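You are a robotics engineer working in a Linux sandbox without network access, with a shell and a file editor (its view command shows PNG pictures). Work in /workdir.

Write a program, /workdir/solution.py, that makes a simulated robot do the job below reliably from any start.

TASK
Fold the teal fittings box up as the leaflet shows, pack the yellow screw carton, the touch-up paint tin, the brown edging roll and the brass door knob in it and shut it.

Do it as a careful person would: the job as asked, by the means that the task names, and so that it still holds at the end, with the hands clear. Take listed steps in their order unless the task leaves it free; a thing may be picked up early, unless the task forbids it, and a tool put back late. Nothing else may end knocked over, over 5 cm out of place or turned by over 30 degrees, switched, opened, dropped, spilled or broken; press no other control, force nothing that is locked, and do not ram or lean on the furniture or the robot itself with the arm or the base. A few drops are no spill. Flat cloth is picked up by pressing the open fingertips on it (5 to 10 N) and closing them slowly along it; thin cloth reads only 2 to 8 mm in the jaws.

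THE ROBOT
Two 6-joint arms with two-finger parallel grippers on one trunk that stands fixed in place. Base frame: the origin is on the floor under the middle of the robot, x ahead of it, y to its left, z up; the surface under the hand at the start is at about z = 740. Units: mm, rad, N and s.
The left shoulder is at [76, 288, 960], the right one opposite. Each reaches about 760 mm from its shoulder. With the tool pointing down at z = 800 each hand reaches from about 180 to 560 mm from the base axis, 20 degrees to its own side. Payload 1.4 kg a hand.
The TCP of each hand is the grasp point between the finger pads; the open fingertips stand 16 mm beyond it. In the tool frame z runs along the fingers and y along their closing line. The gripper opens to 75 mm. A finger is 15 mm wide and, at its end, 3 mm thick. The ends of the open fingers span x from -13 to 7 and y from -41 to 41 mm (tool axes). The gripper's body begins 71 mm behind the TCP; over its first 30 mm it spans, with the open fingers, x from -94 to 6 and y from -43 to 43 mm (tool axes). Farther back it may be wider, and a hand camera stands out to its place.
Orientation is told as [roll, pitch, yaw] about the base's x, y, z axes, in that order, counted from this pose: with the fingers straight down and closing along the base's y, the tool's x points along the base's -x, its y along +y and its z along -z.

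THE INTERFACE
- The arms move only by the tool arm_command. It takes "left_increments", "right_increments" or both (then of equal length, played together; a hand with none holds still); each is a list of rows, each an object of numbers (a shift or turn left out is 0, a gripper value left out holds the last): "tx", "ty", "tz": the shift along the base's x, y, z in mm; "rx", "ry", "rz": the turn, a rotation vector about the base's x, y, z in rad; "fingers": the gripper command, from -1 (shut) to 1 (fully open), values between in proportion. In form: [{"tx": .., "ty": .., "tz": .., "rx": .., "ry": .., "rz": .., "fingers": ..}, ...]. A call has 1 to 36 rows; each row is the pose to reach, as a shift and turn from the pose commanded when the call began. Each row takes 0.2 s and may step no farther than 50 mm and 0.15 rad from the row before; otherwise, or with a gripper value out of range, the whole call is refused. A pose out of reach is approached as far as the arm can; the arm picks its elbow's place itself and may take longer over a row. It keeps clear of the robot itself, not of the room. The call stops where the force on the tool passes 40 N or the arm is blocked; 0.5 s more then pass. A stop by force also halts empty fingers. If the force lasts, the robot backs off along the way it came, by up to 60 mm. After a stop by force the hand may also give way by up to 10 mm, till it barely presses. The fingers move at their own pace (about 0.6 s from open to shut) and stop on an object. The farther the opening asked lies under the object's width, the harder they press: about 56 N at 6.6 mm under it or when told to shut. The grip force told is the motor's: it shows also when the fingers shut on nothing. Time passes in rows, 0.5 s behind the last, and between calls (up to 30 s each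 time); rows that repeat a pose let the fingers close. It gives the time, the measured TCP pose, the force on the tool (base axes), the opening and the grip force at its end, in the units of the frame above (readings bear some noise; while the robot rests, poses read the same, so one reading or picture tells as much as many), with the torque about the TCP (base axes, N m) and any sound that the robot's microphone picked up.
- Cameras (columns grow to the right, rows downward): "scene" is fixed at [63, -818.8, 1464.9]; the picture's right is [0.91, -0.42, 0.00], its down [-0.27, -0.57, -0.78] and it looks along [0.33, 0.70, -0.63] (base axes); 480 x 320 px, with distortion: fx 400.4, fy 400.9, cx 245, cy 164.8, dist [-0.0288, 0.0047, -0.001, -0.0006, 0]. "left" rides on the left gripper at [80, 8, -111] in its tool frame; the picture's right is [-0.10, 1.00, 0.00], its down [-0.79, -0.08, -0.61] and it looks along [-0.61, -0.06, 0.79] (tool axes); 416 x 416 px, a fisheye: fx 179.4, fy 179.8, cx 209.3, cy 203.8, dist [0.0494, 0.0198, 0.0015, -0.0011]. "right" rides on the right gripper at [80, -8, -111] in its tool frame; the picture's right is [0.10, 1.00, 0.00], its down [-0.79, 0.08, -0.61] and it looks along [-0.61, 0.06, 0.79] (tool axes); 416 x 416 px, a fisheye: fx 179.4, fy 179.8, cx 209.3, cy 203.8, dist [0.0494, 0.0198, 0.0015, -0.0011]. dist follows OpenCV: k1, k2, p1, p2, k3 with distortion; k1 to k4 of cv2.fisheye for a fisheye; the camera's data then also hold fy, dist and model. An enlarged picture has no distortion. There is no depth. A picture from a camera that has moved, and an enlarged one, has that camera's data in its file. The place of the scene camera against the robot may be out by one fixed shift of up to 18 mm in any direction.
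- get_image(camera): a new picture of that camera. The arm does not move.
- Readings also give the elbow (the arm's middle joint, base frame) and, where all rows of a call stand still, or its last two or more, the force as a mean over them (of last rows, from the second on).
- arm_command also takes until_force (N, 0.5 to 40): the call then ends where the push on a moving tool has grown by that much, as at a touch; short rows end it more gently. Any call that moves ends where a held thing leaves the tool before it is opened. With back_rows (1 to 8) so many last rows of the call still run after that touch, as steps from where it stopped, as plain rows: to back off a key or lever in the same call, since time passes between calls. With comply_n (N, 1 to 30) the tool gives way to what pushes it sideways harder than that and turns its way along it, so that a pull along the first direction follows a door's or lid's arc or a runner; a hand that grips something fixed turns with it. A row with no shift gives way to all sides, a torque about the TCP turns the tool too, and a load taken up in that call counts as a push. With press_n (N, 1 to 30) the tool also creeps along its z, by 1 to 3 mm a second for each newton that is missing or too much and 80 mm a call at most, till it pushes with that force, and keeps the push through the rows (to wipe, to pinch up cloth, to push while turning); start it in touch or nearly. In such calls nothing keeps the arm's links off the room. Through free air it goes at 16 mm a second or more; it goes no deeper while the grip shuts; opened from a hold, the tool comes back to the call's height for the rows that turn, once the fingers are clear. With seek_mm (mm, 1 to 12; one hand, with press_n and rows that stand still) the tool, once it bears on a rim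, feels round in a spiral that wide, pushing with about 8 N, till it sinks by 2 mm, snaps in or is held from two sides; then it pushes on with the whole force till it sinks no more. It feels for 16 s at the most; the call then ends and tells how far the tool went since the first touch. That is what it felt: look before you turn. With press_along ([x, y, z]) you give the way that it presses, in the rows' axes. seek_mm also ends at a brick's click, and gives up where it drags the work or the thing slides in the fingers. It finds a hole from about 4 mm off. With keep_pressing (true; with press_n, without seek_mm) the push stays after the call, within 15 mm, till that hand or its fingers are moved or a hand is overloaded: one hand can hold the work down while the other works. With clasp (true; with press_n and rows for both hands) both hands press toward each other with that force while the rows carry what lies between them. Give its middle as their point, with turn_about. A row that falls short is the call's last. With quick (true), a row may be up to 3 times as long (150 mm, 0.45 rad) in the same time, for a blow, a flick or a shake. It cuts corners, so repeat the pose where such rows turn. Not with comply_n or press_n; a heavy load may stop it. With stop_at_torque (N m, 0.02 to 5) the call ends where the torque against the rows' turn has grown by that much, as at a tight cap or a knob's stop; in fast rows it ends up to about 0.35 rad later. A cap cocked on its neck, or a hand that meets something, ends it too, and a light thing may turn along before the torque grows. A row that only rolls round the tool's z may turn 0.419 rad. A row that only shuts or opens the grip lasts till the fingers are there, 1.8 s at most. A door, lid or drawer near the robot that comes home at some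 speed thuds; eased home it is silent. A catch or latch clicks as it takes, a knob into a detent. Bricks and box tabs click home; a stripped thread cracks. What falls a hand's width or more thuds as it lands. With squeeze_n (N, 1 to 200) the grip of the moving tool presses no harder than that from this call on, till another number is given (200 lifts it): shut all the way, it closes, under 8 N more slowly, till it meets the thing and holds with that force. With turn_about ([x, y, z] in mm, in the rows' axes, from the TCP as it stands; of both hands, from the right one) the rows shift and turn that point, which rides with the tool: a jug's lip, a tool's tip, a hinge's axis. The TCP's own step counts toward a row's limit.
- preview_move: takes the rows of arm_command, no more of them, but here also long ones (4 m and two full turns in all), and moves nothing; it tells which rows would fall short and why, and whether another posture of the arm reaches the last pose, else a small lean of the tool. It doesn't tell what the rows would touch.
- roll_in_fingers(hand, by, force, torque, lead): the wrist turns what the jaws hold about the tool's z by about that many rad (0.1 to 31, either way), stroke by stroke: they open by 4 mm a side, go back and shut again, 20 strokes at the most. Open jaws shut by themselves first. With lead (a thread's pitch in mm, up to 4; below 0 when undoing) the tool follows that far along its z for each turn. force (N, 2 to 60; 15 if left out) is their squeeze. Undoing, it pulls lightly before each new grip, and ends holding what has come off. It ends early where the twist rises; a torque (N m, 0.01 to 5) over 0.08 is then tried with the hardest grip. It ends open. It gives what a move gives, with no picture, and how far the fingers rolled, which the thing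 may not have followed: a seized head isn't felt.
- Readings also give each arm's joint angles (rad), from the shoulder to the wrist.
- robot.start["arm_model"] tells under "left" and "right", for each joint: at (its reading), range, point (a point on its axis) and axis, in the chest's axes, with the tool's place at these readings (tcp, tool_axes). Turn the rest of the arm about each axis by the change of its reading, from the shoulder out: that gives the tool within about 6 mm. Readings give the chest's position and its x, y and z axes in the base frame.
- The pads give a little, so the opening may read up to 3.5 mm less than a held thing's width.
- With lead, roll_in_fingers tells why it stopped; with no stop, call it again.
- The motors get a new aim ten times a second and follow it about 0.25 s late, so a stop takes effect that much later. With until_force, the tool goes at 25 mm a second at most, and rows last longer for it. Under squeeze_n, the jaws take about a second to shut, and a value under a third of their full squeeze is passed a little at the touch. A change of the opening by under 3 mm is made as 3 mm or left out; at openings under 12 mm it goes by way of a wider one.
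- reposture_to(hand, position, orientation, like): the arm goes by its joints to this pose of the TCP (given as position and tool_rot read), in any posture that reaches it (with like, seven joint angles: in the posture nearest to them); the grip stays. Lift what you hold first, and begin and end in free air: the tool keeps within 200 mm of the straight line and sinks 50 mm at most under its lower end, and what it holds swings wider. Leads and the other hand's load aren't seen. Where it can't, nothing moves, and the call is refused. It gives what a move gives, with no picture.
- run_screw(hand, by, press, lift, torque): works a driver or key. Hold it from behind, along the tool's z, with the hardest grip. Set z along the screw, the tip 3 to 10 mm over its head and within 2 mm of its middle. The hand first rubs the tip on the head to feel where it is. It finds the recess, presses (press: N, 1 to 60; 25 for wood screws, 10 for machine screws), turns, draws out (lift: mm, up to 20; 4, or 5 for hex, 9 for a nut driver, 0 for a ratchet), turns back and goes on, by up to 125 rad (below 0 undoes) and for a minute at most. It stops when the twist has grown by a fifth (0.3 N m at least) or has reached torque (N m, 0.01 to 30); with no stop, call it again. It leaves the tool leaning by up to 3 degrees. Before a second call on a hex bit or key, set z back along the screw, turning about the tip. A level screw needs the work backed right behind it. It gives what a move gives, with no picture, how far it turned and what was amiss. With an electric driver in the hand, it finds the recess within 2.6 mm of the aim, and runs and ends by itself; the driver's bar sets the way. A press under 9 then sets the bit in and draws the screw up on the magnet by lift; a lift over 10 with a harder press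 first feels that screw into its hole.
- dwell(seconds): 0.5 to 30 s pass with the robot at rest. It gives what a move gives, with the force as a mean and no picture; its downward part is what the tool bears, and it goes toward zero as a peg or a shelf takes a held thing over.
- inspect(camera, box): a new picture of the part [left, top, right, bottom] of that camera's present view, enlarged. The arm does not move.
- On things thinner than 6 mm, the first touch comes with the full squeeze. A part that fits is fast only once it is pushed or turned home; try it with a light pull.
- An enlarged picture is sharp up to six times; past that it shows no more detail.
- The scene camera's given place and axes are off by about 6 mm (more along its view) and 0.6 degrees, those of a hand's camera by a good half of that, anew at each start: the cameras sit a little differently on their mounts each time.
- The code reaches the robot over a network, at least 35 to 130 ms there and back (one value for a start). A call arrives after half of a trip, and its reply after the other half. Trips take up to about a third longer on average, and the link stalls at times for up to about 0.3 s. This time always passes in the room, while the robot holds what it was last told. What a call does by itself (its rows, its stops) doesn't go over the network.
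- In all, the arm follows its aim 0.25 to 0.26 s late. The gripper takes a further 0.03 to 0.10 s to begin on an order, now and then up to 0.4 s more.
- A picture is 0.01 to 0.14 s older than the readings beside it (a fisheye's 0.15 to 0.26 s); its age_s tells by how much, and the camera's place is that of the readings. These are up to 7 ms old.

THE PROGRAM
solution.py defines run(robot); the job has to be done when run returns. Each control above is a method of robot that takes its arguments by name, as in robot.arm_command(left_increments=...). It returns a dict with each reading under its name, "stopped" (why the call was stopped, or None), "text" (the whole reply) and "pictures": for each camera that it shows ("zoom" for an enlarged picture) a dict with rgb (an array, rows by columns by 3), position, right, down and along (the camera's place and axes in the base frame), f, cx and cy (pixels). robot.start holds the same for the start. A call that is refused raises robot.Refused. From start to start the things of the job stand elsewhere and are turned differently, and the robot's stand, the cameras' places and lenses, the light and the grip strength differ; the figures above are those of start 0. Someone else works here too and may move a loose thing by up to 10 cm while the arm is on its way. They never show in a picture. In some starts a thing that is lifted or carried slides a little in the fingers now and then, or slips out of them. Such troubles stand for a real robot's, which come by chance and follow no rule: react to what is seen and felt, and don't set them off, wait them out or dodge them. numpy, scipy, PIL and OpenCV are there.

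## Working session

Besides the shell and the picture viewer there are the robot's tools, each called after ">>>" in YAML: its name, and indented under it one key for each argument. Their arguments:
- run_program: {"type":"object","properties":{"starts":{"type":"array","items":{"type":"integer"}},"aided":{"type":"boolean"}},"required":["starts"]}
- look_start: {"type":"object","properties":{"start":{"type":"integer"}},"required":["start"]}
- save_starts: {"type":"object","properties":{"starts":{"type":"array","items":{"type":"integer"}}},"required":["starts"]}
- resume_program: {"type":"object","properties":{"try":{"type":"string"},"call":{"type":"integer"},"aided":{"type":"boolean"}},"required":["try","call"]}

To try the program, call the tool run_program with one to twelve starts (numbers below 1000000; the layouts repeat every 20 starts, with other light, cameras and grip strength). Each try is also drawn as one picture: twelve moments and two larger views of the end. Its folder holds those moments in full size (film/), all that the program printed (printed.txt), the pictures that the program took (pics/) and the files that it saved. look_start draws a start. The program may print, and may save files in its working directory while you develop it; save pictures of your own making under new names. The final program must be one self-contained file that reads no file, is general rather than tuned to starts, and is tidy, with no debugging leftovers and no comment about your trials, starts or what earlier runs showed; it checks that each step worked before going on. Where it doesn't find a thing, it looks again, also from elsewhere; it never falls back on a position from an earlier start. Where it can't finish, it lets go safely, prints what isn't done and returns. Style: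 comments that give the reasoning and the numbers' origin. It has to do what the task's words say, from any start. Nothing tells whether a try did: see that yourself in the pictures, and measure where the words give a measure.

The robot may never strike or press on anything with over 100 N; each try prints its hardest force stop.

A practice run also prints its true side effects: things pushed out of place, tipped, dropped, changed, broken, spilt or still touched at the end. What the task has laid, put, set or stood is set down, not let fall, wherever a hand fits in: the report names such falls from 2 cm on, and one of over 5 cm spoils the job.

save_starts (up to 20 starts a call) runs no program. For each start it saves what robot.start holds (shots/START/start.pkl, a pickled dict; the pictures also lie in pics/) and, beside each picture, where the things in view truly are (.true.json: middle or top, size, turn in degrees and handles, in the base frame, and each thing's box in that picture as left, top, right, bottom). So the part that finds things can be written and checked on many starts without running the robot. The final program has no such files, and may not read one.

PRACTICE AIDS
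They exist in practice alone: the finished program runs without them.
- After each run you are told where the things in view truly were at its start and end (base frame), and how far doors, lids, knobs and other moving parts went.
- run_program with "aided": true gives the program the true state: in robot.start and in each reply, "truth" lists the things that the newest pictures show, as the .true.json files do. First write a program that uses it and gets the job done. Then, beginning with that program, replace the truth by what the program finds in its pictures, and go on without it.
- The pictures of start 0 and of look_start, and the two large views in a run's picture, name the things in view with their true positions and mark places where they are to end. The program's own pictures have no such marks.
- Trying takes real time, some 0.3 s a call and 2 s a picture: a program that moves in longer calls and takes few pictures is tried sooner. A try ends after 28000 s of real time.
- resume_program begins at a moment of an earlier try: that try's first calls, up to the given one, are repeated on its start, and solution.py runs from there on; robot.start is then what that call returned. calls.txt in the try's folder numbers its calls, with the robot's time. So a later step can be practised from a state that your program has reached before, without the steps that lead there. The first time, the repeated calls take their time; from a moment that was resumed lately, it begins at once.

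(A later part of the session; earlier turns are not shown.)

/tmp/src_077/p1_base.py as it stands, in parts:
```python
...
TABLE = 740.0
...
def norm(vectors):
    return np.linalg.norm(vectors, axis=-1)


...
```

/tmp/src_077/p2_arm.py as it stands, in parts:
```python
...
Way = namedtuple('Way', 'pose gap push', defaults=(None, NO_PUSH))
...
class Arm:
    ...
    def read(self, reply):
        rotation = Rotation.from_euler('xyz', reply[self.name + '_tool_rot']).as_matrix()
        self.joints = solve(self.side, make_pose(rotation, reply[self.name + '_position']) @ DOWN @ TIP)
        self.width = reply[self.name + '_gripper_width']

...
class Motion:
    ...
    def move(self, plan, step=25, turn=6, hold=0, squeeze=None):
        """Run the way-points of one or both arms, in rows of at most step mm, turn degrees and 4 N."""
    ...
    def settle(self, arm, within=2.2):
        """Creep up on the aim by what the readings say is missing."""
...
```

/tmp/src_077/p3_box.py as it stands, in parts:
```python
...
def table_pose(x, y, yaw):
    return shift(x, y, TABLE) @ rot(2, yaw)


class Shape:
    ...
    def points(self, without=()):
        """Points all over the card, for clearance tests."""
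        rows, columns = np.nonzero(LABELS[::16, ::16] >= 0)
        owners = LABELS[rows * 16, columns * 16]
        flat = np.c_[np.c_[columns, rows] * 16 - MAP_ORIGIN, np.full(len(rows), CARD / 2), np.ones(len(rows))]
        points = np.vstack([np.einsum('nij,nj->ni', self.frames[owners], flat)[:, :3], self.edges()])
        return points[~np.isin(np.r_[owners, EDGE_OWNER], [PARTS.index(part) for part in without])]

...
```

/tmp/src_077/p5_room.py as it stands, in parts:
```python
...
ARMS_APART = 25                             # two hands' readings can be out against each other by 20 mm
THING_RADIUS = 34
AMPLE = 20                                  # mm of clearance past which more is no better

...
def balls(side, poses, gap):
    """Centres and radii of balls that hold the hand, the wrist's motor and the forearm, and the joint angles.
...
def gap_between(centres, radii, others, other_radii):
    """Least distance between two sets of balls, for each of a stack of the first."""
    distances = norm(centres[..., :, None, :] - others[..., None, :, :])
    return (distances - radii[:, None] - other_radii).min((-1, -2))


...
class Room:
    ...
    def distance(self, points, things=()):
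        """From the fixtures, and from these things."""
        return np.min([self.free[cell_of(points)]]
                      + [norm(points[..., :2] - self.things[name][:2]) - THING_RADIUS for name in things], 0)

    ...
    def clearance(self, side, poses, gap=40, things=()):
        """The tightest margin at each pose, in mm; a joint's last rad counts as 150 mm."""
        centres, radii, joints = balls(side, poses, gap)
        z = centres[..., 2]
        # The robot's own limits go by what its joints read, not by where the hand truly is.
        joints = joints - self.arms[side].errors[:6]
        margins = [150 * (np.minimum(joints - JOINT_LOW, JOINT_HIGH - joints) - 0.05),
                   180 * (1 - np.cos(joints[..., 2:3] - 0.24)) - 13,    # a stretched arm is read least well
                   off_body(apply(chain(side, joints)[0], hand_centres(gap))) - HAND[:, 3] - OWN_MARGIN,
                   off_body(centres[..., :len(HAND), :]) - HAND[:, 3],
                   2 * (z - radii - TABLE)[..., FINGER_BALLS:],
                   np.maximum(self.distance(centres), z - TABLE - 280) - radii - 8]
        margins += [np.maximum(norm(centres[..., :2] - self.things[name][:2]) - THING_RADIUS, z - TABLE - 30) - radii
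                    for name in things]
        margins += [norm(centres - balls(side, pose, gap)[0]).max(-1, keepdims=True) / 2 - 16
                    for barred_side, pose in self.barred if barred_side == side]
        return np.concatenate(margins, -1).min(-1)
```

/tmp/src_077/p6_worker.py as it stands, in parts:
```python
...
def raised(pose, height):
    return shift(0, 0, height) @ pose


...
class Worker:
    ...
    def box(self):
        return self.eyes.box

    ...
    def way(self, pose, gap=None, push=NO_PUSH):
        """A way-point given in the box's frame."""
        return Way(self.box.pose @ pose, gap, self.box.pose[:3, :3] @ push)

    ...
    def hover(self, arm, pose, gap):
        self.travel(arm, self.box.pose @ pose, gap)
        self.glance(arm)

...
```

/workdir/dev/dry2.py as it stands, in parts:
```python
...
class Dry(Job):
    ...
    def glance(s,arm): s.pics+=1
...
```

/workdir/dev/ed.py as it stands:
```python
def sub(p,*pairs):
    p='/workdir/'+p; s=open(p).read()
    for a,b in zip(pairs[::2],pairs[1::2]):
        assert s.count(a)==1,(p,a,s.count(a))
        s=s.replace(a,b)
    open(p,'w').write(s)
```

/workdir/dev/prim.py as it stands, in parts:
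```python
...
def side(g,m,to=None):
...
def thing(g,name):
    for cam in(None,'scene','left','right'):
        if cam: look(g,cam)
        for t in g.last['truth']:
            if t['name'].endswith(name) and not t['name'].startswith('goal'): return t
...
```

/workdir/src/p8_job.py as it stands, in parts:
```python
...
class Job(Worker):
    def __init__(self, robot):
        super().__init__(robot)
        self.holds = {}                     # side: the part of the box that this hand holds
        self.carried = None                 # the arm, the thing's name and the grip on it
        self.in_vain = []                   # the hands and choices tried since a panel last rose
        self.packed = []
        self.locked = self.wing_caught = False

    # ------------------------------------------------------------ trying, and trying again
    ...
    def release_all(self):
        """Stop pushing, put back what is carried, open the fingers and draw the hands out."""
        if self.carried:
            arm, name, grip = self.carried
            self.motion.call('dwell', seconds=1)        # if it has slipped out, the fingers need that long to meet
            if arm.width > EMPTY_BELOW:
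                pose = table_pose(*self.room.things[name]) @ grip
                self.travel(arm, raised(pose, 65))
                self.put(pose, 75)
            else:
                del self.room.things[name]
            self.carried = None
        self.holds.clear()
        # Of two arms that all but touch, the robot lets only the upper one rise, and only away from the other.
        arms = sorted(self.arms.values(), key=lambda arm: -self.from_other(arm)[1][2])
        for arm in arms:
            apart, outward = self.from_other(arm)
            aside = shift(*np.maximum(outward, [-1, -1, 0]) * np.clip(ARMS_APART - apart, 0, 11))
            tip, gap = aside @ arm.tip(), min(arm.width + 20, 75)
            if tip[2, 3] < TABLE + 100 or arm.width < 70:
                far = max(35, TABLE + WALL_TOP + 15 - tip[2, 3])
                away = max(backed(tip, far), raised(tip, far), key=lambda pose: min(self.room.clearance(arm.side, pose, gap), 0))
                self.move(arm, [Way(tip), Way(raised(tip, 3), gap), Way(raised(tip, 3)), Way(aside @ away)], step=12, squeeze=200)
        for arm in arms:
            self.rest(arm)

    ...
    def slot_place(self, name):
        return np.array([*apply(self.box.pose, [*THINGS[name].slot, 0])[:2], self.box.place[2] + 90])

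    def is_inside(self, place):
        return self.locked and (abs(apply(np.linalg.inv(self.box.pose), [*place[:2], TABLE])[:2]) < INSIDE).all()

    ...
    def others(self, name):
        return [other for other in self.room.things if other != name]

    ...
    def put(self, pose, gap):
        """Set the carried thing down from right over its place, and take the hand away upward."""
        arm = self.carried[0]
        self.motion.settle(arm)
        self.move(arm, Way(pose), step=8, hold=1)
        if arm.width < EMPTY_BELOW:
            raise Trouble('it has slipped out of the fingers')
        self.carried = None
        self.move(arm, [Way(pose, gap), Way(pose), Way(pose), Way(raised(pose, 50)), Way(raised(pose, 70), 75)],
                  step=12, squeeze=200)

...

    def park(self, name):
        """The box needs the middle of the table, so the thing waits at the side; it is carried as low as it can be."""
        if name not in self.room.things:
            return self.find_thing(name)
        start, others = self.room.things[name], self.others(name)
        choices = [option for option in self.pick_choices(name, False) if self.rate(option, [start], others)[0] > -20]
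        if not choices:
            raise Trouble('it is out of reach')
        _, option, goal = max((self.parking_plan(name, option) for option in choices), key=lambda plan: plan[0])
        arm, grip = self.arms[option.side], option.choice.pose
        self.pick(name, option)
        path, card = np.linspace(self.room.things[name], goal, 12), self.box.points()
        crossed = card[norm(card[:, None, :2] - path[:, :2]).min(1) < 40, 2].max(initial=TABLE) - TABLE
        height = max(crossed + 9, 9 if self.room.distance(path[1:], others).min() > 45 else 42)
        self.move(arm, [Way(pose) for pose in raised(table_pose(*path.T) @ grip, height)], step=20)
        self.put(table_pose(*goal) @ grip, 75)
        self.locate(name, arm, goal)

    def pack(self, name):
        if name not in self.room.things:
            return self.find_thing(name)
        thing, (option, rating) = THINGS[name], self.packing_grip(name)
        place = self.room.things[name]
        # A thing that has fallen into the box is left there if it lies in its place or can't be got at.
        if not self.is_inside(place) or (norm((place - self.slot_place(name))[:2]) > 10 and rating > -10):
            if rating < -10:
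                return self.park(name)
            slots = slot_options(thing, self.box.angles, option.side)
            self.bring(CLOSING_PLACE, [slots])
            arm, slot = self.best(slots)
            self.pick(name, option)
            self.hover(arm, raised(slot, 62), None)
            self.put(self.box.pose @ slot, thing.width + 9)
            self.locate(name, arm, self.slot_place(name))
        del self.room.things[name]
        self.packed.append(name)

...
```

```bash
cd /workdir && cat dev/dry2.py | cut -c1-260; sed -n 436,475p runs/079_start162/full.txt | cut -c1-200
```

```text
"""dry run of the real program on logged rooms, ideal robot and perception"""
exec(open('dev/rep.py').read()); exec(open('dev/fake.py').read())
D=pickle.load(open('/tmp/D.pkl','rb'))
import os
VERB=len(sys.argv)>1
class Dry(Job):
    def survey(s):
        V,E=D[s.run]; H=[v for i,v in enumerate(V[:24]) if i%12<5]
        for a in s.arms.values(): s.motion.get_in_step(a)
        s.eyes.expect_place(E.box.place,1); s.room.chart(H,E.box); s.room.charted=True
        for a in s.arms.values(): s.rest(a)
        return H
    def look(s,slack=8): s.loose=NONE_LOOSE; s.pics+=3
    def find_box(s): pass
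    def picture(s,arm): s.pics+=1; return None
    def sighting(s,name,view,near): return 2,np.array(near,float)
    def glance(s,arm): s.pics+=1
    def grip_card(s,arm,pose): s.move(arm,s.way(pose,0),step=5,hold=4)
    def choose(s,ch,place=None,beside=None,things=None):
        o,r=Job.choose(s,ch,place,beside,things)
        if place is None and sys._getframe(1).f_code.co_name=="best": s.rat.append((round(r),s.what[-20:],o.side))
        return o,r
    def bring(s,*a,**k):
        p=s.box.place.copy(); Job.bring(s,*a,**k)
        if norm(p-s.box.place)>1: s.moves.append(s.what.replace('folding the ','')[:12]+str(s.box.place.round().astype(int).tolist()))
    def until(s,what,*a):
        s.what=what
        if os.environ.get('KNOCK'):
            if 'raising' in what:
                for p in ('left back ear','right back ear'): s.eyes.expect(p,77,1)
            if 'shutting' in what:
                for p,x in (('left wing',78),('right wing',78),('back wall',9),('lid',40)): s.eyes.expect(p,x,1)
        Job.until(s,what,*a)
def watch(tr,gaps):
    j=J[0]; B={k:balls(k,tr[k],40) for k in tr}
    for k in tr:
        if any(sys._getframe(i).f_code.co_name in('prise','press','lift_off') for i in range(4,8)) or not j.room.charted or norm(tr[k][0,:3,3]-tr[k][-1,:3,3])<1e-6: continue
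        c=j.room.clearance(k,tr[k],30).min()
        if c<-15:
            ce,ra,jo=B[k]; z=ce[...,2]
            parts=dict(lim=150*(np.minimum(jo-JOINT_LOW,JOINT_HIGH-jo)-.05),stretch=180*(1-np.cos(jo[...,2:3]-.24))-13,body=off_body(ce[...,:len(HAND),:])-HAND[:,3]-10,table=2*(z-ra-TABLE)[...,6:],fix=np.maximum(j.room.distance(ce),z-TABLE-280)-ra-8)
            n=min(parts,key=lambda n:parts[n].min())
            j.warn.append((j.what[-16:],k,'room',round(c),n,np.unravel_index(parts[n].argmin(),parts[n].shape),len(ce),sys._getframe(7).f_code.co_name))
        g=gap_between(B[k][0][:,6:],B[k][1][6:],j.box.points(moved_by(j.loose.creases) if j.loose else ()),0).min()
        if g<-11:
            P=j.box.points(moved_by(j.loose.creases) if j.loose else ()); d=norm(B[k][0][:,6:,None]-P)-B[k][1][6:,None]; a,b,c=np.unravel_index(d.argmin(),d.shape)
            j.warn.append((j.what[-16:],k,'card',round(g),f'{sys._getframe(4).f_code.co_name}/{sys._getframe(7).f_code.co_name} row {a}/{len(d)} ball {b+6} at {apply(np.linalg.inv(j.box.pose),P[c]).round()}'))
    g=gap_between(B[1][0],B[1][1],*B[-1][:2]).min()
    if g<15: j.warn.append((j.what[-16:],'arms',round(g)))
_call=Motion.call
def call(s,name,**kw):
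    r=_call(s,name,**kw); j=J[0]
    for a in s.arms.values():
        if a.gap==0 and kw.get('squeeze_n')==25 and a.name+'_increments' in kw: a.fw=[t.width for n,t in THINGS.items() if n in j.what][0]
        if a.gap==0 and kw.get('squeeze_n') in (11,13): a.fw=60
        if a.gap==0 and kw.get('squeeze_n')==18: a.fw=9
        if a.gap>0: a.fw=None
        if getattr(a,'fw',None): a.width=a.fw
    if 'locking' in j.what: s.clicks+=1
    return r
Motion.call=call; Eyes.admit=lambda s,v:None
_pin=pinpoint
def pinpoint(mark,view,near,floor=0): return _pin(mark,view,near,floor) if view else (np.array(near,float),1)
for run in ['039_start'+a for a in sys.argv[1:]] or D:
    st=pickle.load(open(f'runs/{run}/log.pkl','rb'))[0]; r=Fake(st); j=Dry(r); J=[j]; j.run=run; j.rat=[]; j.moves=[]; j.warn=[]; j.pics=0; j.what=''; r.watch=watch; t0=time.time()
    j.eyes.state[17:]=0; j.eyes.publish(); FRICTION[:]=0
    try:
        for s in j.steps(): j.until(*s)
    except GiveUp as e: print('GIVEUP',e)
    print(run[4:],'calls',r.n,'pics',j.pics,'t',round(r.s['t']),'cpu',round(time.time()-t0),*j.moves)
    print('   low',[x for x in j.rat if x[0]<5]); print('   warn',*sorted(set(j.warn),key=str)[:6],sep='\n     ')

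459 prise<raise_panel<stepped l 275,0,64 lag 2,-3,-0 F -10,10,-1 w74.9 flap5.0
462 see look<raise_panel<stepped OK 353,10 at 259,-62,15 by -4,1,-0 err -7,1,-0 flap 5/5.0
462 -- folding the flap in 924.7
463 travel<travel<hover l 275,0,48 lag -1,3,-4 F -9,9,0 w74.9 
464 see glance<hover<prise OK 79,1 at 262,-64,15 by 3,-2,0 err -4,-1,-0
465 prise<raise_panel<stepped l 274,-1,15 lag 1,3,-2 F -8,7,1 w74.9 
466 settle<prise<raise_panel l 275,1,14 lag -4,1,-8 F 9,-8,-1 w74.9 
467 settle<prise<raise_panel l 272,-1,13 lag 2,2,2 F 3,-4,-3 w74.9 
468 prise<raise_panel<stepped l 275,0,3 lag -1,0,-7 F 8,-6,14 w74.9 flap5.0
469 prise<raise_panel<stepped l 272,1,3 lag -2,2,-9 F -0,-0,16 w63.0 flap5.2
470 prise<raise_panel<stepped l 268,0,11 lag -4,5,-12 F 3,-1,19 w59.0 flap27.8
471 prise<raise_panel<stepped l 264,0,17 lag 7,0,-1 F 1,-0,1 w48.2 flap19.7
471 prise<raise_panel<stepped r -48,-367,120 lag 1,-1,-1 F -0,-0,-0 w74.9 flap19.7
471 !! prise<raise_panel<stepped ['stopped in row 5 (left hand): the arm was blocked (hand on something o']
471 ['stopped in row 5 (left hand): the arm was blocked (hand on something outside); the commanded pose is now the measured one']
471 TROUBLE folding the flap in stopped in row 5 (left hand): the arm was blocked (hand on something outside); the commanded pose is now the measured one
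472 release_all<recover l 249,21,56 lag -9,7,-14 F 4,-4,-2 w68.0 flap19.7
473 travel<travel<rest l 173,465,120 lag -11,3,-12 F 1,-1,1 w74.9 
477 travel<travel<find_box l 56,-16,171 lag 0,1,-2 F 1,-0,-1 w74.9 
479 travel<travel<rest l 173,465,120 lag -1,0,-2 F -1,-1,0 w74.9 
481 travel<travel<find_box r 65,9,172 lag -0,0,0 F 2,2,1 w74.9 
484 travel<travel<rest r -48,-366,120 lag -1,0,-1 F -1,4,1 w74.9 
484 see find_box<recover OK 771,11 at 256,-62,16 by -6,1,1 err -8,2,1 flap 21/19.7
484 -- folding the flap in 965.7
485 travel<travel<hover r 0,-100,65 lag -2,1,-1 F 0,1,2 w40.0 
486 see glance<hover<take_hold OK 70,0 at 257,-62,16 by 0,-0,0 err -7,2,1
487 take_hold<bring<raise_panel r 0,-98,27 lag -2,0,-1 F 0,-1,3 w40.0 
488 grip_card<take_hold<bring r 0,-98,27 lag -2,0,-1 F 1,-0,3 w2.2 
489 bring<raise_panel<stepped r 65,-150,27 lag -5,0,-1 F -5,0,2 w2.2 
492 see look<bring<raise_panel OK 441,1 at 287,-117,45 by -3,3,-0 err -6,4,1
493 let_go<travel<rest r 2,-107,85 lag -0,-1,-1 F -1,1,-2 w74.9 
494 travel<travel<rest r -204,-239,120 lag 0,1,-0 F 2,5,0 w74.9 
495 travel<travel<hover l 304,-0,46 lag -1,2,-2 F -4,6,1 w26.3 
496 see glance<hover<fold OK 149,0 at 287,-119,45 by -0,-2,0 err -6,2,0
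497 fold<raise_panel<stepped l 305,0,16 lag -1,0,-1 F 2,-2,1 w26.3 
498 fold<raise_panel<stepped l 291,0,16 lag -0,2,-2 F 8,-7,-2 w26.3 flap19.7
499 grip_card<crease<crease l 287,-0,25 lag -5,-1,6 F 4,-3,-1 w2.2 flap44.2
500 crease<crease<fold l 265,0,31 lag -3,-3,2 F 3,-8,-1 w2.2 flap93.2
501 crease<crease<fold l 285,0,26 lag -2,-1,0 F -5,6,2 w2.2 flap54.5
502 let_go<crease<crease l 316,26,71 lag -1,1,-1 F -3,2,-3 w74.9 flap46.2
```

```bash
cd /workdir && sed -n 1,135p src/p7_moves.py
```

```text
# ---------------------------------------------------------------- the moves, in the box's frame

# A crease keeps about 0.64 (fold - 12) degrees of a fold that is held for 10 s, so square takes a fold of 146.
OVERFOLD, HOLD_SECONDS, SQUARE = 146, 10, 86
WING_SECONDS = 25                           # a wing under 83 degrees would land on the side; the longer hold adds 3
DONE_FROM = 79                              # the next panels push a crease the rest of the way
KNOCKED_BELOW = 82.5                        # the back wall jams under an ear that is more open, and a wing on its side
RAISED_FROM = 13                            # of the back wall and the lid together: a finger gets under the lid's edge
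FLIPS = (1, -1)


def across_crease(flip, tilt):
    """Fingers down and closing across a crease; flip says which way along it they face."""
    return pointing(90 - 90 * flip, tilt)


def face_grip(part, angles, angle, radius, flip, tilt, along=0):
    """The fingers on both faces of a panel folded by an angle, coming from its free edge, leaning by tilt."""
    return (crease_frame(part, angles) @ rot(0, angle) @ shift(along, radius, 0) @ rot(0, -90)
            @ across_crease(flip, tilt))


# A flat panel can't be gripped.  One finger presses on its neighbour, the other stands on the table
# beyond its edge; squeezing and rolling about the first lifts that edge.
LYING_BELOW = 3.5


def prise_pose(part, flip, tilt, roll, gap):
    inner_finger = shift(0, PANELS[part].length - 68, CARD / 2 + 4 * sind(tilt))
    return PANELS[part].hinge @ inner_finger @ rot(0, roll) @ shift(0, gap / 2, 0) @ across_crease(flip, tilt)


def prise_options(part, angles):
    card, choices = card_points(angles), []
    for flip, tilt in itertools.product(FLIPS, (0, 4, 8, 15, 22)):
        poses = [prise_pose(part, flip, tilt, roll, 75) for roll in (0, 26)]
        # Leaning more than 8 degrees, the finger is apt to slip off an edge that lies on the table.
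        cost = abs(tilt - 5) / (2 if angles[part] < LYING_BELOW else 4)
        choices += options(BOTH, poses + [raised(poses[0], 50)], 75, card, cost, (flip, tilt))
    return choices


# Lower than 50 degrees the hand would lie on the table, so a low panel is taken at that slope, by a
# finger slid under its edge as deep as the table allows, and is then folded only far enough for a deep grip.
LOWEST_GRIP, PRISE_BELOW, SHALLOW_BELOW, GRIP_GAP = 50, 13, 35, 26


def resting(angles):
    """Till the back wall is raised, the table keeps it and the lid flatter than the pictures can tell."""
    return angles if sum(map(angles.get, BACK)) >= RAISED_FROM else {**angles, **dict.fromkeys(BACK, 0)}


def fold_plan(part, angles, flip, tilt, along):
    """The grip's radius, the poses of the way in, and the angles to grip at, fold to and let go at."""
    angle = angles[part]
    length, slope = PANELS[part].length, max(angle, LOWEST_GRIP)
    # A finger that scrapes the table jams, so part of the room under the edge is left free.
    depth = min(22, (0.7 * length * sind(angle) - 2) / sind(slope) - 5 * sind(tilt))
    shallow = angle < SHALLOW_BELOW
    edge = shift(along, length * cosd(angle), length * sind(angle))
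    entry = edge @ rot(0, slope) @ shift(0, -depth, shallow * (GRIP_GAP / 2 - 3)) @ rot(0, -90) @ across_crease(flip, tilt)
    if shallow:
        offsets = [(0, 14, 30), (0, 14, 0), (0, 0, 0)]
    else:
        offsets = np.outer([depth + 25, depth + 8, 0], [0, cosd(slope), sind(slope)])
    way_in = crease_frame(part, resting(angles)) @ shift(*np.transpose(offsets)) @ entry
    return length - depth, way_in, (slope, 95, 55) if shallow else (slope, OVERFOLD, 88)


def fold_options(part, angles):
    card, choices = card_points(angles, moved_by([part])), []
    for flip, tilt, along in itertools.product(FLIPS, (0, 15, 25, 32, 38, 44), (0, -16, 16)):
        radius, way_in, (start, top, end) = fold_plan(part, angles, flip, tilt, along)
        *folding, last = face_grip(part, resting(angles), [*sweep(start, top, 25), end], radius, flip, tilt, along)
        poses = [way_in[0], *folding, backed(last, 60)]
        # A shallow grip holds less card the more it leans.
        cost = tilt / 6 + max(tilt - 38, 0) if angles[part] < SHALLOW_BELOW else tilt / 25
        choices += options(BOTH, poses, GRIP_GAP, card, cost + abs(along) / 8, (flip, tilt, along))
    return choices


def panel_options(part, angles):
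    return (prise_options if angles[part] < PRISE_BELOW else fold_options)(part, angles)


def handle(part, angles, flip, tilt):
    """A raised side is the box's handle.  It stays as the grip leaves it, and has to lean out for the wing to pass."""
    angle = 87 if angles[part] > 70 else max(angles[part], LOWEST_GRIP)
    off_the_lid = -40 * PANELS[part].hinge[0, 0] * (angles['back wall'] > 60)
    return face_grip(part, FLAT, angle, 25.5, flip, tilt, off_the_lid)


def handle_options(parts, angles, sides=BOTH):
    choices = []
    for part, flip, tilt in itertools.product(parts, FLIPS, (-15, 0, 15, 30)):
        grip = handle(part, angles, flip, tilt)
        choices += options(sides, [grip, backed(grip, 45)], 40, card_points(angles, moved_by([part])),
                           abs(tilt - 10) / 8, (part, grip))
    return choices


def ear_grip(part, angles, angle, flip, tilt):
    """An ear is gripped from above, 38 mm out, so that the hand turns about an upright axis."""
    return face_grip(part, angles, angle, 38, flip, tilt)


def ear_options(part, angles, side):
    card, choices = card_points(angles, [part]), []
    upward = np.sign(crease_frame(part, angles)[2, 0])
    # Where the wrist can't turn all the way, the grip starts ahead by a lead and pulls the ear into line.
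    for flip, lean, lead in itertools.product(FLIPS, (-20, -10, 0, 10, 20), (0, 15, 30)):
        tilt, start = lean - 90 * flip * upward, max(angles[part], lead)
        poses = ear_grip(part, angles, np.linspace(start, OVERFOLD, 6), flip, tilt)
        choices += options([side], [backed(poses[0], 45), *poses, backed(poses[3], 60)], 30, card,
                           (abs(lean) + lead) / 10, (flip, tilt, start))
    return choices


# The front wall, its top and the inner wall curl up together.  The tray is tipped to lift their free edge for a grip.
TIPPED = shift(76.5, 0, 1) @ rot(1, 9) @ shift(-76.5, 0, 0)


# Their angles when gripped, when held in the fold and when let go.
CURL_START, CURL_TOP, CURL_END = np.array([(17, 11, 23), (60, 11, 25), (31, 2, 10)])
CURL_GAP = 40


def front_angles(numbers):
    return dict(zip(FRONT, np.transpose(numbers)))


def curl_grip(numbers, flip, tilt):
    angles = front_angles(numbers)
    return face_grip('inner wall', angles, angles['inner wall'], 26, flip, tilt, along=-20)
```

```bash
cd /workdir && grep -h -E "TROUBLE (packing|moving)" runs/07[0279]_*/full.txt /dev/null | cut -c1-130 | sed 's/^[0-9]* //' | sort | uniq -c | sort -rn | head -40; echo; sed -n 478,526p runs/079_start173/full.txt | cut -c1-170; grep -n "GRIP_HEIGHT\|PACKING_TILT" src/p7_moves.py | head -3
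```

```text
      3 TROUBLE moving the edging roll aside it is not where it should be
      2 TROUBLE packing the paint tin it is not where it should be
      2 TROUBLE moving the paint tin aside it is not where it should be
      1 TROUBLE packing the screw carton stopped in row 9 (left hand): the held thing left the tool; the commanded pose is now the mea
      1 TROUBLE packing the screw carton stopped in row 4 (left hand): the held thing left the tool; the commanded pose is now the mea
      1 TROUBLE packing the screw carton stopped in row 14 (left hand): the held thing left the tool; the commanded pose is now the me
      1 TROUBLE packing the screw carton it is not where it should be
      1 TROUBLE packing the paint tin stopped in row 19 (left hand): the held thing left the tool; the commanded pose is now the measu
      1 TROUBLE packing the paint tin stopped in row 12 (left hand): the held thing left the tool; the commanded pose is now the measu
      1 TROUBLE packing the edging roll stopped in row 2 (right hand): the held thing left the tool; the commanded pose is now the mea
      1 TROUBLE packing the edging roll stopped in row 15 (right hand): the held thing left the tool; the commanded pose is now the me
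      1 TROUBLE packing the door knob the fingers read 0.8 mm, not its width
      1 TROUBLE packing the door knob the fingers read 0.3 mm, not its width
      1 TROUBLE packing the door knob the fingers read 0.1 mm, not its width
      1 TROUBLE packing the door knob the fingers read 0.0 mm, not its width
      1 TROUBLE packing the door knob stopped in row 8 (right hand): the held thing left the tool; the commanded pose is now the measu
      1 TROUBLE packing the door knob stopped in row 5 (right hand): the held thing left the tool; the commanded pose is now the measu
      1 TROUBLE packing the door knob it is not where it should be
      1 TROUBLE moving the paint tin aside the fingers read 0.0 mm, not its width
      1 TROUBLE moving the edging roll aside the fingers read 0.0 mm, not its width
      1 TROUBLE moving the edging roll aside it has slipped out of the fingers
      1 TROUBLE moving the door knob aside it is not where it should be

519 -- packing the screw carton 965.3
520 let_go<travel<rest r -14,-101,81 lag -4,-1,-2 F 5,0,-3 w74.9 
521 travel<travel<rest r -334,-309,120 lag -3,0,-1 F -0,-3,-2 w74.9 
522 travel<travel<pick l 211,315,74 lag -1,-0,-2 F -1,-1,2 w65.9 
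523 pinpoint sighting<locate<pick 358,398,20 off 1,0 0.83
524 pick<pack<stepped l 213,316,41 lag -2,-0,-2 F 1,0,4 w65.9 
525 settle<pick<pack l 211,314,40 lag 1,-0,0 F 3,-2,-4 w65.9 
526 pick<pack<stepped l 212,315,9 lag -4,2,-4 F -0,1,2 w65.9 
527 pick<pack<stepped l 212,315,9 lag -4,1,-4 F -0,-1,2 w41.9 
528 travel<travel<hover l 31,45,75 lag 180,260,37 F 2,-2,0 w22.4 
528 travel<travel<hover r -334,-309,120 lag -3,1,-1 F -0,1,-0 w74.9 
528 !! travel<travel<hover ['stopped in row 4 (left hand): the held thing left the tool; the comman']
528 ['stopped in row 4 (left hand): the held thing left the tool; the commanded pose is now the measured one']
528 TROUBLE packing the screw carton stopped in row 4 (left hand): the held thing left the tool; the commanded pose is now the measured one
530 release_all<recover l 199,308,144 lag -2,-1,0 F 1,0,-4 w20.0 
531 travel<travel<rest l 194,369,120 lag -1,-1,-1 F -3,-1,-0 w75.0 
535 travel<travel<find_box l 55,-17,172 lag -2,1,-2 F 0,-0,-1 w75.0 
537 travel<travel<rest l 194,369,120 lag -0,0,-4 F -1,-2,1 w75.0 
539 travel<travel<find_box r 67,2,172 lag -1,1,-1 F -1,-1,0 w74.9 
542 travel<travel<rest r -334,-309,120 lag -2,0,-0 F 1,3,-0 w74.9 
542 see find_box<recover OK 686,2 at 383,19,38 by -1,-0,-0 err 3,-8,-0
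542 -- packing the screw carton 1007.1
543 travel<travel<find_thing l 3,-17,172 lag -3,0,-2 F 0,1,-2 w75.0 
544 see find_thing<pack<stepped OK 131,0 at 386,15,38 by 3,-4,1 err 6,-12,0
544 pinpoint sighting<find_thing<pack 385,101,142 off 3,31 0.00
544 pinpoint sighting<find_thing<pack 314,43,118 off -26,13 0.00
544 pinpoint sighting<find_thing<pack 348,-87,-8 off -90,-90 0.00
544 pinpoint sighting<find_thing<pack 302,-123,-8 off -90,-90 0.00
545 travel<travel<tour l 97,197,190 lag -1,2,0 F 1,-2,1 w75.0 
547 travel<travel<tour l 126,72,160 lag 1,2,1 F -2,5,-1 w75.0 
549 travel<travel<tour l 233,128,160 lag -1,0,-1 F 3,-3,1 w75.0 
551 travel<travel<tour l 178,171,160 lag -1,-1,-2 F -1,1,-1 w75.0 
553 travel<travel<tour l 261,309,160 lag -1,-2,-1 F -4,2,0 w75.0 
555 travel<travel<rest l 197,373,120 lag -1,-1,-1 F -1,-1,2 w75.0 
555 -- packing the screw carton 1031.1
556 travel<travel<pick l 214,320,74 lag -1,1,-2 F 1,1,1 w66.0 
557 pinpoint sighting<locate<pick 357,401,32 off 1,2 0.82
558 pick<pack<stepped l 216,321,41 lag -2,0,-2 F -0,-0,1 w66.0 
559 settle<pick<pack l 216,321,41 lag 1,1,1 F 2,-1,-2 w66.0 
560 pick<pack<stepped l 216,321,9 lag -1,2,-3 F 0,0,3 w66.0 
561 pick<pack<stepped l 216,321,9 lag -2,3,-4 F 1,-1,1 w41.7 
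562 travel<travel<hover l 31,45,75 lag -1,2,-3 F -0,-1,1 w41.7 
563 see glance<hover<pack OK 122,4 at 382,18,38 by -3,2,-0 err 2,-9,-0
564 settle<put<pack l 32,41,75 lag -0,2,-3 F 2,-4,-2 w41.7 
565 settle<put<pack l 32,42,74 lag 0,-1,2 F -1,3,-4 w41.7 
566 put<pack<stepped l 31,45,13 lag -2,2,2 F -0,0,4 w41.7 
567 put<pack<stepped l 31,45,83 lag -1,-2,2 F -0,1,-2 w74.8 
568 pinpoint sighting<locate<pack 379,67,128 off 0,-6 0.83
568 -- packing the paint tin 1052.5
224:GRIP_HEIGHT = 9                             # of the fingertips over a thing's underside
225:PACKING_TILT = 20
231:    walls = card[card[:, 2] > GRIP_HEIGHT]
```

```bash
cd /workdir && cat src/p1_base.py && sed -n 215,228p src/p7_moves.py
```

```text
"""Fold a mailer box from its flat blank, pack four things in it and shut it.

The arms are soft and read their pose a few degrees wrong, so one Kalman filter
tracks the box, each of its creases and the errors of the arms and cameras from
the card's edges in the pictures.  Every move is written in the box's own frame;
a clearance test picks the hand and the lean for it, or has the box moved first.
Every step is looked at afterwards and done again if it did not take.

Units: mm, N, s and degrees (joints: rad).  Poses are 4 x 4 matrices; a hand's
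pose is that of the point between its fingertips.
"""
import itertools
import re
from collections import namedtuple
from functools import partial

import cv2
import numpy as np
from scipy.ndimage import distance_transform_edt, gaussian_filter1d, map_coordinates
from scipy.spatial.transform import Rotation

TABLE = 740.0
LEFT, RIGHT = 1, -1
SIDE_NAME = {LEFT: 'left', RIGHT: 'right'}


class Trouble(Exception):
    """A step went wrong; back off, look again and have another go, but not by the barred (side, pose)."""

    def __init__(self, what, barred=()):
        super().__init__(what)
        self.barred = barred


class GiveUp(Exception):
    """A step keeps going wrong."""


# ---------------------------------------------------------------- geometry

def rot(axis, degrees):
    """Turn about x, y or z (axis 0, 1, 2); an array of angles gives a stack."""
    angle = np.radians(degrees)
    pose = np.zeros(np.shape(angle) + (4, 4)) + np.eye(4)
    i, j = (axis + 1) % 3, (axis + 2) % 3
    pose[..., i, i] = pose[..., j, j] = np.cos(angle)
    pose[..., j, i] = np.sin(angle)
    pose[..., i, j] = -np.sin(angle)
    return pose


def shift(x, y, z):
    offset = np.stack(np.broadcast_arrays(x, y, z), -1)
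    pose = np.zeros(offset.shape[:-1] + (4, 4)) + np.eye(4)
    pose[..., :3, 3] = offset
    return pose


def make_pose(rotation, position):
    pose = shift(*position)
    pose[:3, :3] = rotation
    return pose


def apply(pose, points):
    """Points (n, 3) through a pose, or through each of a stack of poses."""
    return np.asarray(points, float) @ np.swapaxes(pose[..., :3, :3], -1, -2) + (
        pose[..., None, :3, 3] if np.ndim(points) > 1 else pose[..., :3, 3])


def norm(vectors):
    return np.linalg.norm(vectors, axis=-1)


def unit(vectors):
    return vectors / (norm(vectors)[..., None] + 1e-9)


def difference(start, end):
    """Shift and rotation vector, both in the base's axes, from one pose to another."""
    return end[:3, 3] - start[:3, 3], Rotation.from_matrix(end[:3, :3] @ start[:3, :3].T).as_rotvec()


def blend(start, end, part):
    slide, turn = difference(start, end)
    return make_pose(Rotation.from_rotvec(turn * part).as_matrix() @ start[:3, :3], start[:3, 3] + slide * part)


def sweep(start, end, step):
    """Values, or rows of values, from start to end, whose sum changes by no more than a step."""
    return np.linspace(start, end, int(abs(np.sum(end - start)) / step) + 2)


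def sind(degrees):
    return np.sin(np.radians(degrees))


def cosd(degrees):
    return np.cos(np.radians(degrees))


DOWN = rot(1, 180)
TIP = shift(0, 0, 16)                       # the fingertips, from the TCP
TCP = np.linalg.inv(TIP)


def pointing(heading=0, tilt=0, roll=0):
    """Fingers down, their sloped edge facing the heading and the camera behind.

    The tips lean toward the heading by tilt and to its left by roll."""
    return rot(2, heading) @ rot(0, roll) @ rot(1, -np.asarray(tilt)) @ DOWN



def back_options(angles):
    card, choices = card_points(angles, moved_by(BACK)), []
    for flip, tilt in itertools.product(FLIPS, (-30, -20, -10, 0, 10, 20, 30)):
        poses = back_grip(angles, np.linspace(back_start(angles), BACK_TOP, 4), flip, tilt)
        choices += options([LEFT], [backed(poses[0], 45), *poses], 30, card, abs(tilt) / 10, (flip, tilt))
    return choices


GRIP_HEIGHT = 9                             # of the fingertips over a thing's underside
PACKING_TILT = 20
Grip = namedtuple('Grip', 'pose width')
```

```bash
cd /workdir && cp -r src /tmp/src_079 && cat > /tmp/e1.py <<'EOF'
exec(open('dev/ed.py').read())
sub('src/p8_job.py',
"""        self.packed = []
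""",
"""        self.packed = []
        self.fallen = set()                 # the things that slipped out and have not been set down since
""",
"""            else:
                del self.room.things[name]
            self.carried = None
""",
"""            else:
                del self.room.things[name]
                self.fallen.add(name)
            self.carried = None
""",
"""        arm = self.carried[0]
        self.motion.settle(arm)
""",
"""        arm, name, _ = self.carried
        self.motion.settle(arm)
""",
"""        self.carried = None
        self.move(arm, [Way(pose, gap), Way(pose), Way(pose),""",
"""        self.carried = None
        self.fallen.discard(name)
        self.move(arm, [Way(pose, gap), Way(pose), Way(pose),""",
'''    def park(self, name):
        """The box needs the middle of the table, so the thing waits at the side; it is carried as low as it can be."""
''',
'''    def passing_heights(self, name, path, spare):
        """How high the thing has to be at each place of a path.  The lower it is carried, the less harm a slip does."""
        card = self.box.points()
        crossed = np.where(norm(card[:, None, :2] - path[:, :2]) < 48, card[:, 2:] - TABLE, 0).max(0)
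        return np.maximum(crossed, TALLEST * (self.room.distance(path, self.others(name)) < 45)) + spare

    def park(self, name):
        """The box needs the middle of the table, so the thing waits at the side."""
''',
"""        path, card = np.linspace(self.room.things[name], goal, 12), self.box.points()
        crossed = card[norm(card[:, None, :2] - path[:, :2]).min(1) < 40, 2].max(initial=TABLE) - TABLE
        height = max(crossed + 9, 9 if self.room.distance(path[1:], others).min() > 45 else 42)
""",
"""        path = np.linspace(self.room.things[name], goal, 12)
        height = self.passing_heights(name, path[1:], 10).max()
""",
"""    def pack(self, name):
""",
'''    def carry_in(self, name, slot):
        """Take the thing to over its slot: straight and low if the arm is clear that way, else over everything."""
        arm, _, grip = self.carried
        start, end = self.room.things[name], self.box.pose @ slot @ np.linalg.inv(grip)
        turn = np.degrees(np.arctan2(end[1, 0], end[0, 0])) - start[2]
        path = np.linspace(start, [*end[:2, 3], start[2] + (turn + 180) % 360 - 180], 15)
        heights = np.maximum.accumulate(self.passing_heights(name, path, 14))
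        poses = raised(table_pose(*path[:-1].T) @ grip, heights[1:])
        if (self.room.clearance(arm.side, poses, arm.width, self.others(name)).min() < -8
                or gap_between(*balls(arm.side, poses, arm.width)[:2], self.box.points(), 0).min() < 8):
            return self.hover(arm, raised(slot, 62), None)
        self.move(arm, [Way(pose) for pose in poses] + [self.way(raised(slot, 62))], hold=1)
        self.glance(arm)

    def pack(self, name):
''',
"""        # A thing that has fallen into the box is left there if it lies in its place or can't be got at.
        if not self.is_inside(place) or (norm((place - self.slot_place(name))[:2]) > 10 and rating > -10):
""",
"""        astray = name in self.fallen or norm((place - self.slot_place(name))[:2]) > 10
        # A thing that has fallen into the box is set down properly too, unless it can't be got at.
        if not self.is_inside(place) or (astray and rating > -10):
""",
"""            self.hover(arm, raised(slot, 62), None)
            self.put(self.box.pose @ slot, thing.width + 9)
""",
"""            self.carry_in(name, slot)
            self.put(self.box.pose @ slot, thing.width + 9)
""")
sub('src/p5_room.py',
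"THING_RADIUS = 34\n", "THING_RADIUS, TALLEST = 34, 30              # an upright cylinder that stands for any of the things\n",
"z - TABLE - 30) - radii", "z - TABLE - TALLEST) - radii")
EOF
python3 /tmp/e1.py && cat > /tmp/dry3.py <<'EOF'
src=open('dev/dry2.py').read()
src=src.replace("def watch(tr,gaps):","""_ci=Job.carry_in
def carry_in(s,name,slot):
    arm,_,grip=s.carried
    start, end = s.room.things[name], s.box.pose @ slot @ np.linalg.inv(grip)
    turn = np.degrees(np.arctan2(end[1, 0], end[0, 0])) - start[2]
    path = np.linspace(start, [*end[:2, 3], start[2] + (turn + 180) % 360 - 180], 15)
    heights = np.maximum.accumulate(s.passing_heights(name, path, 14))
    poses = raised(table_pose(*path[:-1].T) @ grip, heights[1:])
    print('  ',name,start.round(),'turn',round((turn+180)%360-180),'h',heights[1:].round().astype(int).tolist(),'room',s.room.clearance(arm.side, poses, arm.width, s.others(name)).min().round(),'card',gap_between(*balls(arm.side, poses, arm.width)[:2], s.box.points(), 0).min().round())
    _ci(s,name,slot)
Job.carry_in=carry_in
def watch(tr,gaps):""").replace("print('   low'","if 0: print('   low'")
exec(src)
EOF
nproc; for n in 0 2 3 7 8 12 14 15 16 17; do (python3 /tmp/dry3.py $n > /tmp/d_$n.txt 2>&1 &) ; done; sleep 200; cat /tmp/d_*.txt | cut -c1-170
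```

```text
2
   screw carton [440. 400. 195.] turn -67 h [14, 14, 14, 14, 14, 14, 14, 14, 112, 112, 112, 112, 112, 112] room 51.0 card 10.0
   paint tin [556. 369.   0.] turn -52 h [14, 14, 14, 14, 127, 145, 145, 145, 145, 145, 145, 145, 145, 145] room 87.0 card 40.0
   edging roll [ 500. -400.  -13.] turn 50 h [14, 14, 14, 14, 14, 14, 14, 14, 14, 64, 64, 64, 64, 64] room 49.0 card 23.0
   door knob [ 380. -400.  -17.] turn 55 h [14, 14, 14, 14, 14, 14, 14, 14, 14, 64, 64, 64, 64, 64] room 53.0 card 23.0
start12 calls 341 pics 169 t 726 cpu 117 left side up[380, 0, 0] left back ea[415, 0, 13] right front [400, 0, -13] locking the [460, 30, 38] left wing in[350, -120, 45] 
   screw carton [340. 400.  20.] turn -72 h [14, 14, 14, 14, 14, 14, 14, 14, 14, 64, 64, 64, 64, 64] room 24.0 card 23.0
   paint tin [520. 400.  12.] turn -65 h [14, 14, 14, 14, 14, 14, 132, 132, 132, 132, 132, 132, 132, 132] room 110.0 card 14.0
   edging roll [ 280. -448.    0.] turn -22 h [14, 14, 14, 14, 14, 14, 14, 14, 64, 64, 64, 64, 64, 64] room 25.0 card 23.0
   door knob [ 464. -455.    0.] turn 38 h [14, 14, 14, 14, 14, 14, 14, 14, 14, 14, 64, 64, 64, 64] room 56.0 card 25.0
start15 calls 327 pics 163 t 695 cpu 105 right side u[380, 0, 0] left back ea[415, 0, 13] right front [415, 0, -13] locking the [460, 30, 38] left wing in[290, -90, 45] r
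   screw carton [440. 400.  15.] turn -67 h [14, 14, 14, 14, 14, 14, 14, 14, 112, 112, 112, 112, 112, 112] room 45.0 card 10.0
   paint tin [340. 461.   0.] turn -52 h [14, 14, 14, 14, 14, 14, 14, 14, 14, 64, 64, 64, 64, 64] room 17.0 card 23.0
   edging roll [ 360. -400.  -18.] turn 56 h [14, 14, 14, 14, 14, 14, 14, 14, 64, 64, 64, 64, 64, 64] room 48.0 card 23.0
   door knob [ 500. -400.  -13.] turn 50 h [14, 14, 14, 14, 14, 14, 14, 14, 14, 64, 64, 64, 64, 64] room 68.0 card 24.0
start16 calls 324 pics 160 t 688 cpu 102 left front e[400, 30, 20] right front [400, 120, -6] locking the [460, 30, 38] left wing in[290, -120, 38] raising the [355, -10,
   screw carton [360. 400.  18.] turn -71 h [14, 14, 14, 14, 14, 14, 14, 14, 35, 81, 81, 81, 81, 81] room 39.0 card 35.0
   paint tin [480. 400.  13.] turn -66 h [14, 14, 14, 14, 14, 14, 14, 112, 112, 112, 112, 112, 112, 112] room 92.0 card 1.0
   edging roll [ 340. -420.  -23.] turn 61 h [14, 14, 14, 14, 14, 14, 14, 14, 64, 64, 64, 64, 64, 64] room 31.0 card 23.0
   door knob [ 460. -400.  -14.] turn 32 h [14, 14, 14, 14, 14, 14, 14, 14, 14, 64, 64, 64, 64, 64] room 17.0 card 23.0
start2 calls 356 pics 178 t 772 cpu 125 right side u[380, 60, 8] left back ea[415, 0, 20] right front [385, 90, -6] locking the [445, 60, 38] left wing in[290, -120, 45] 
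```

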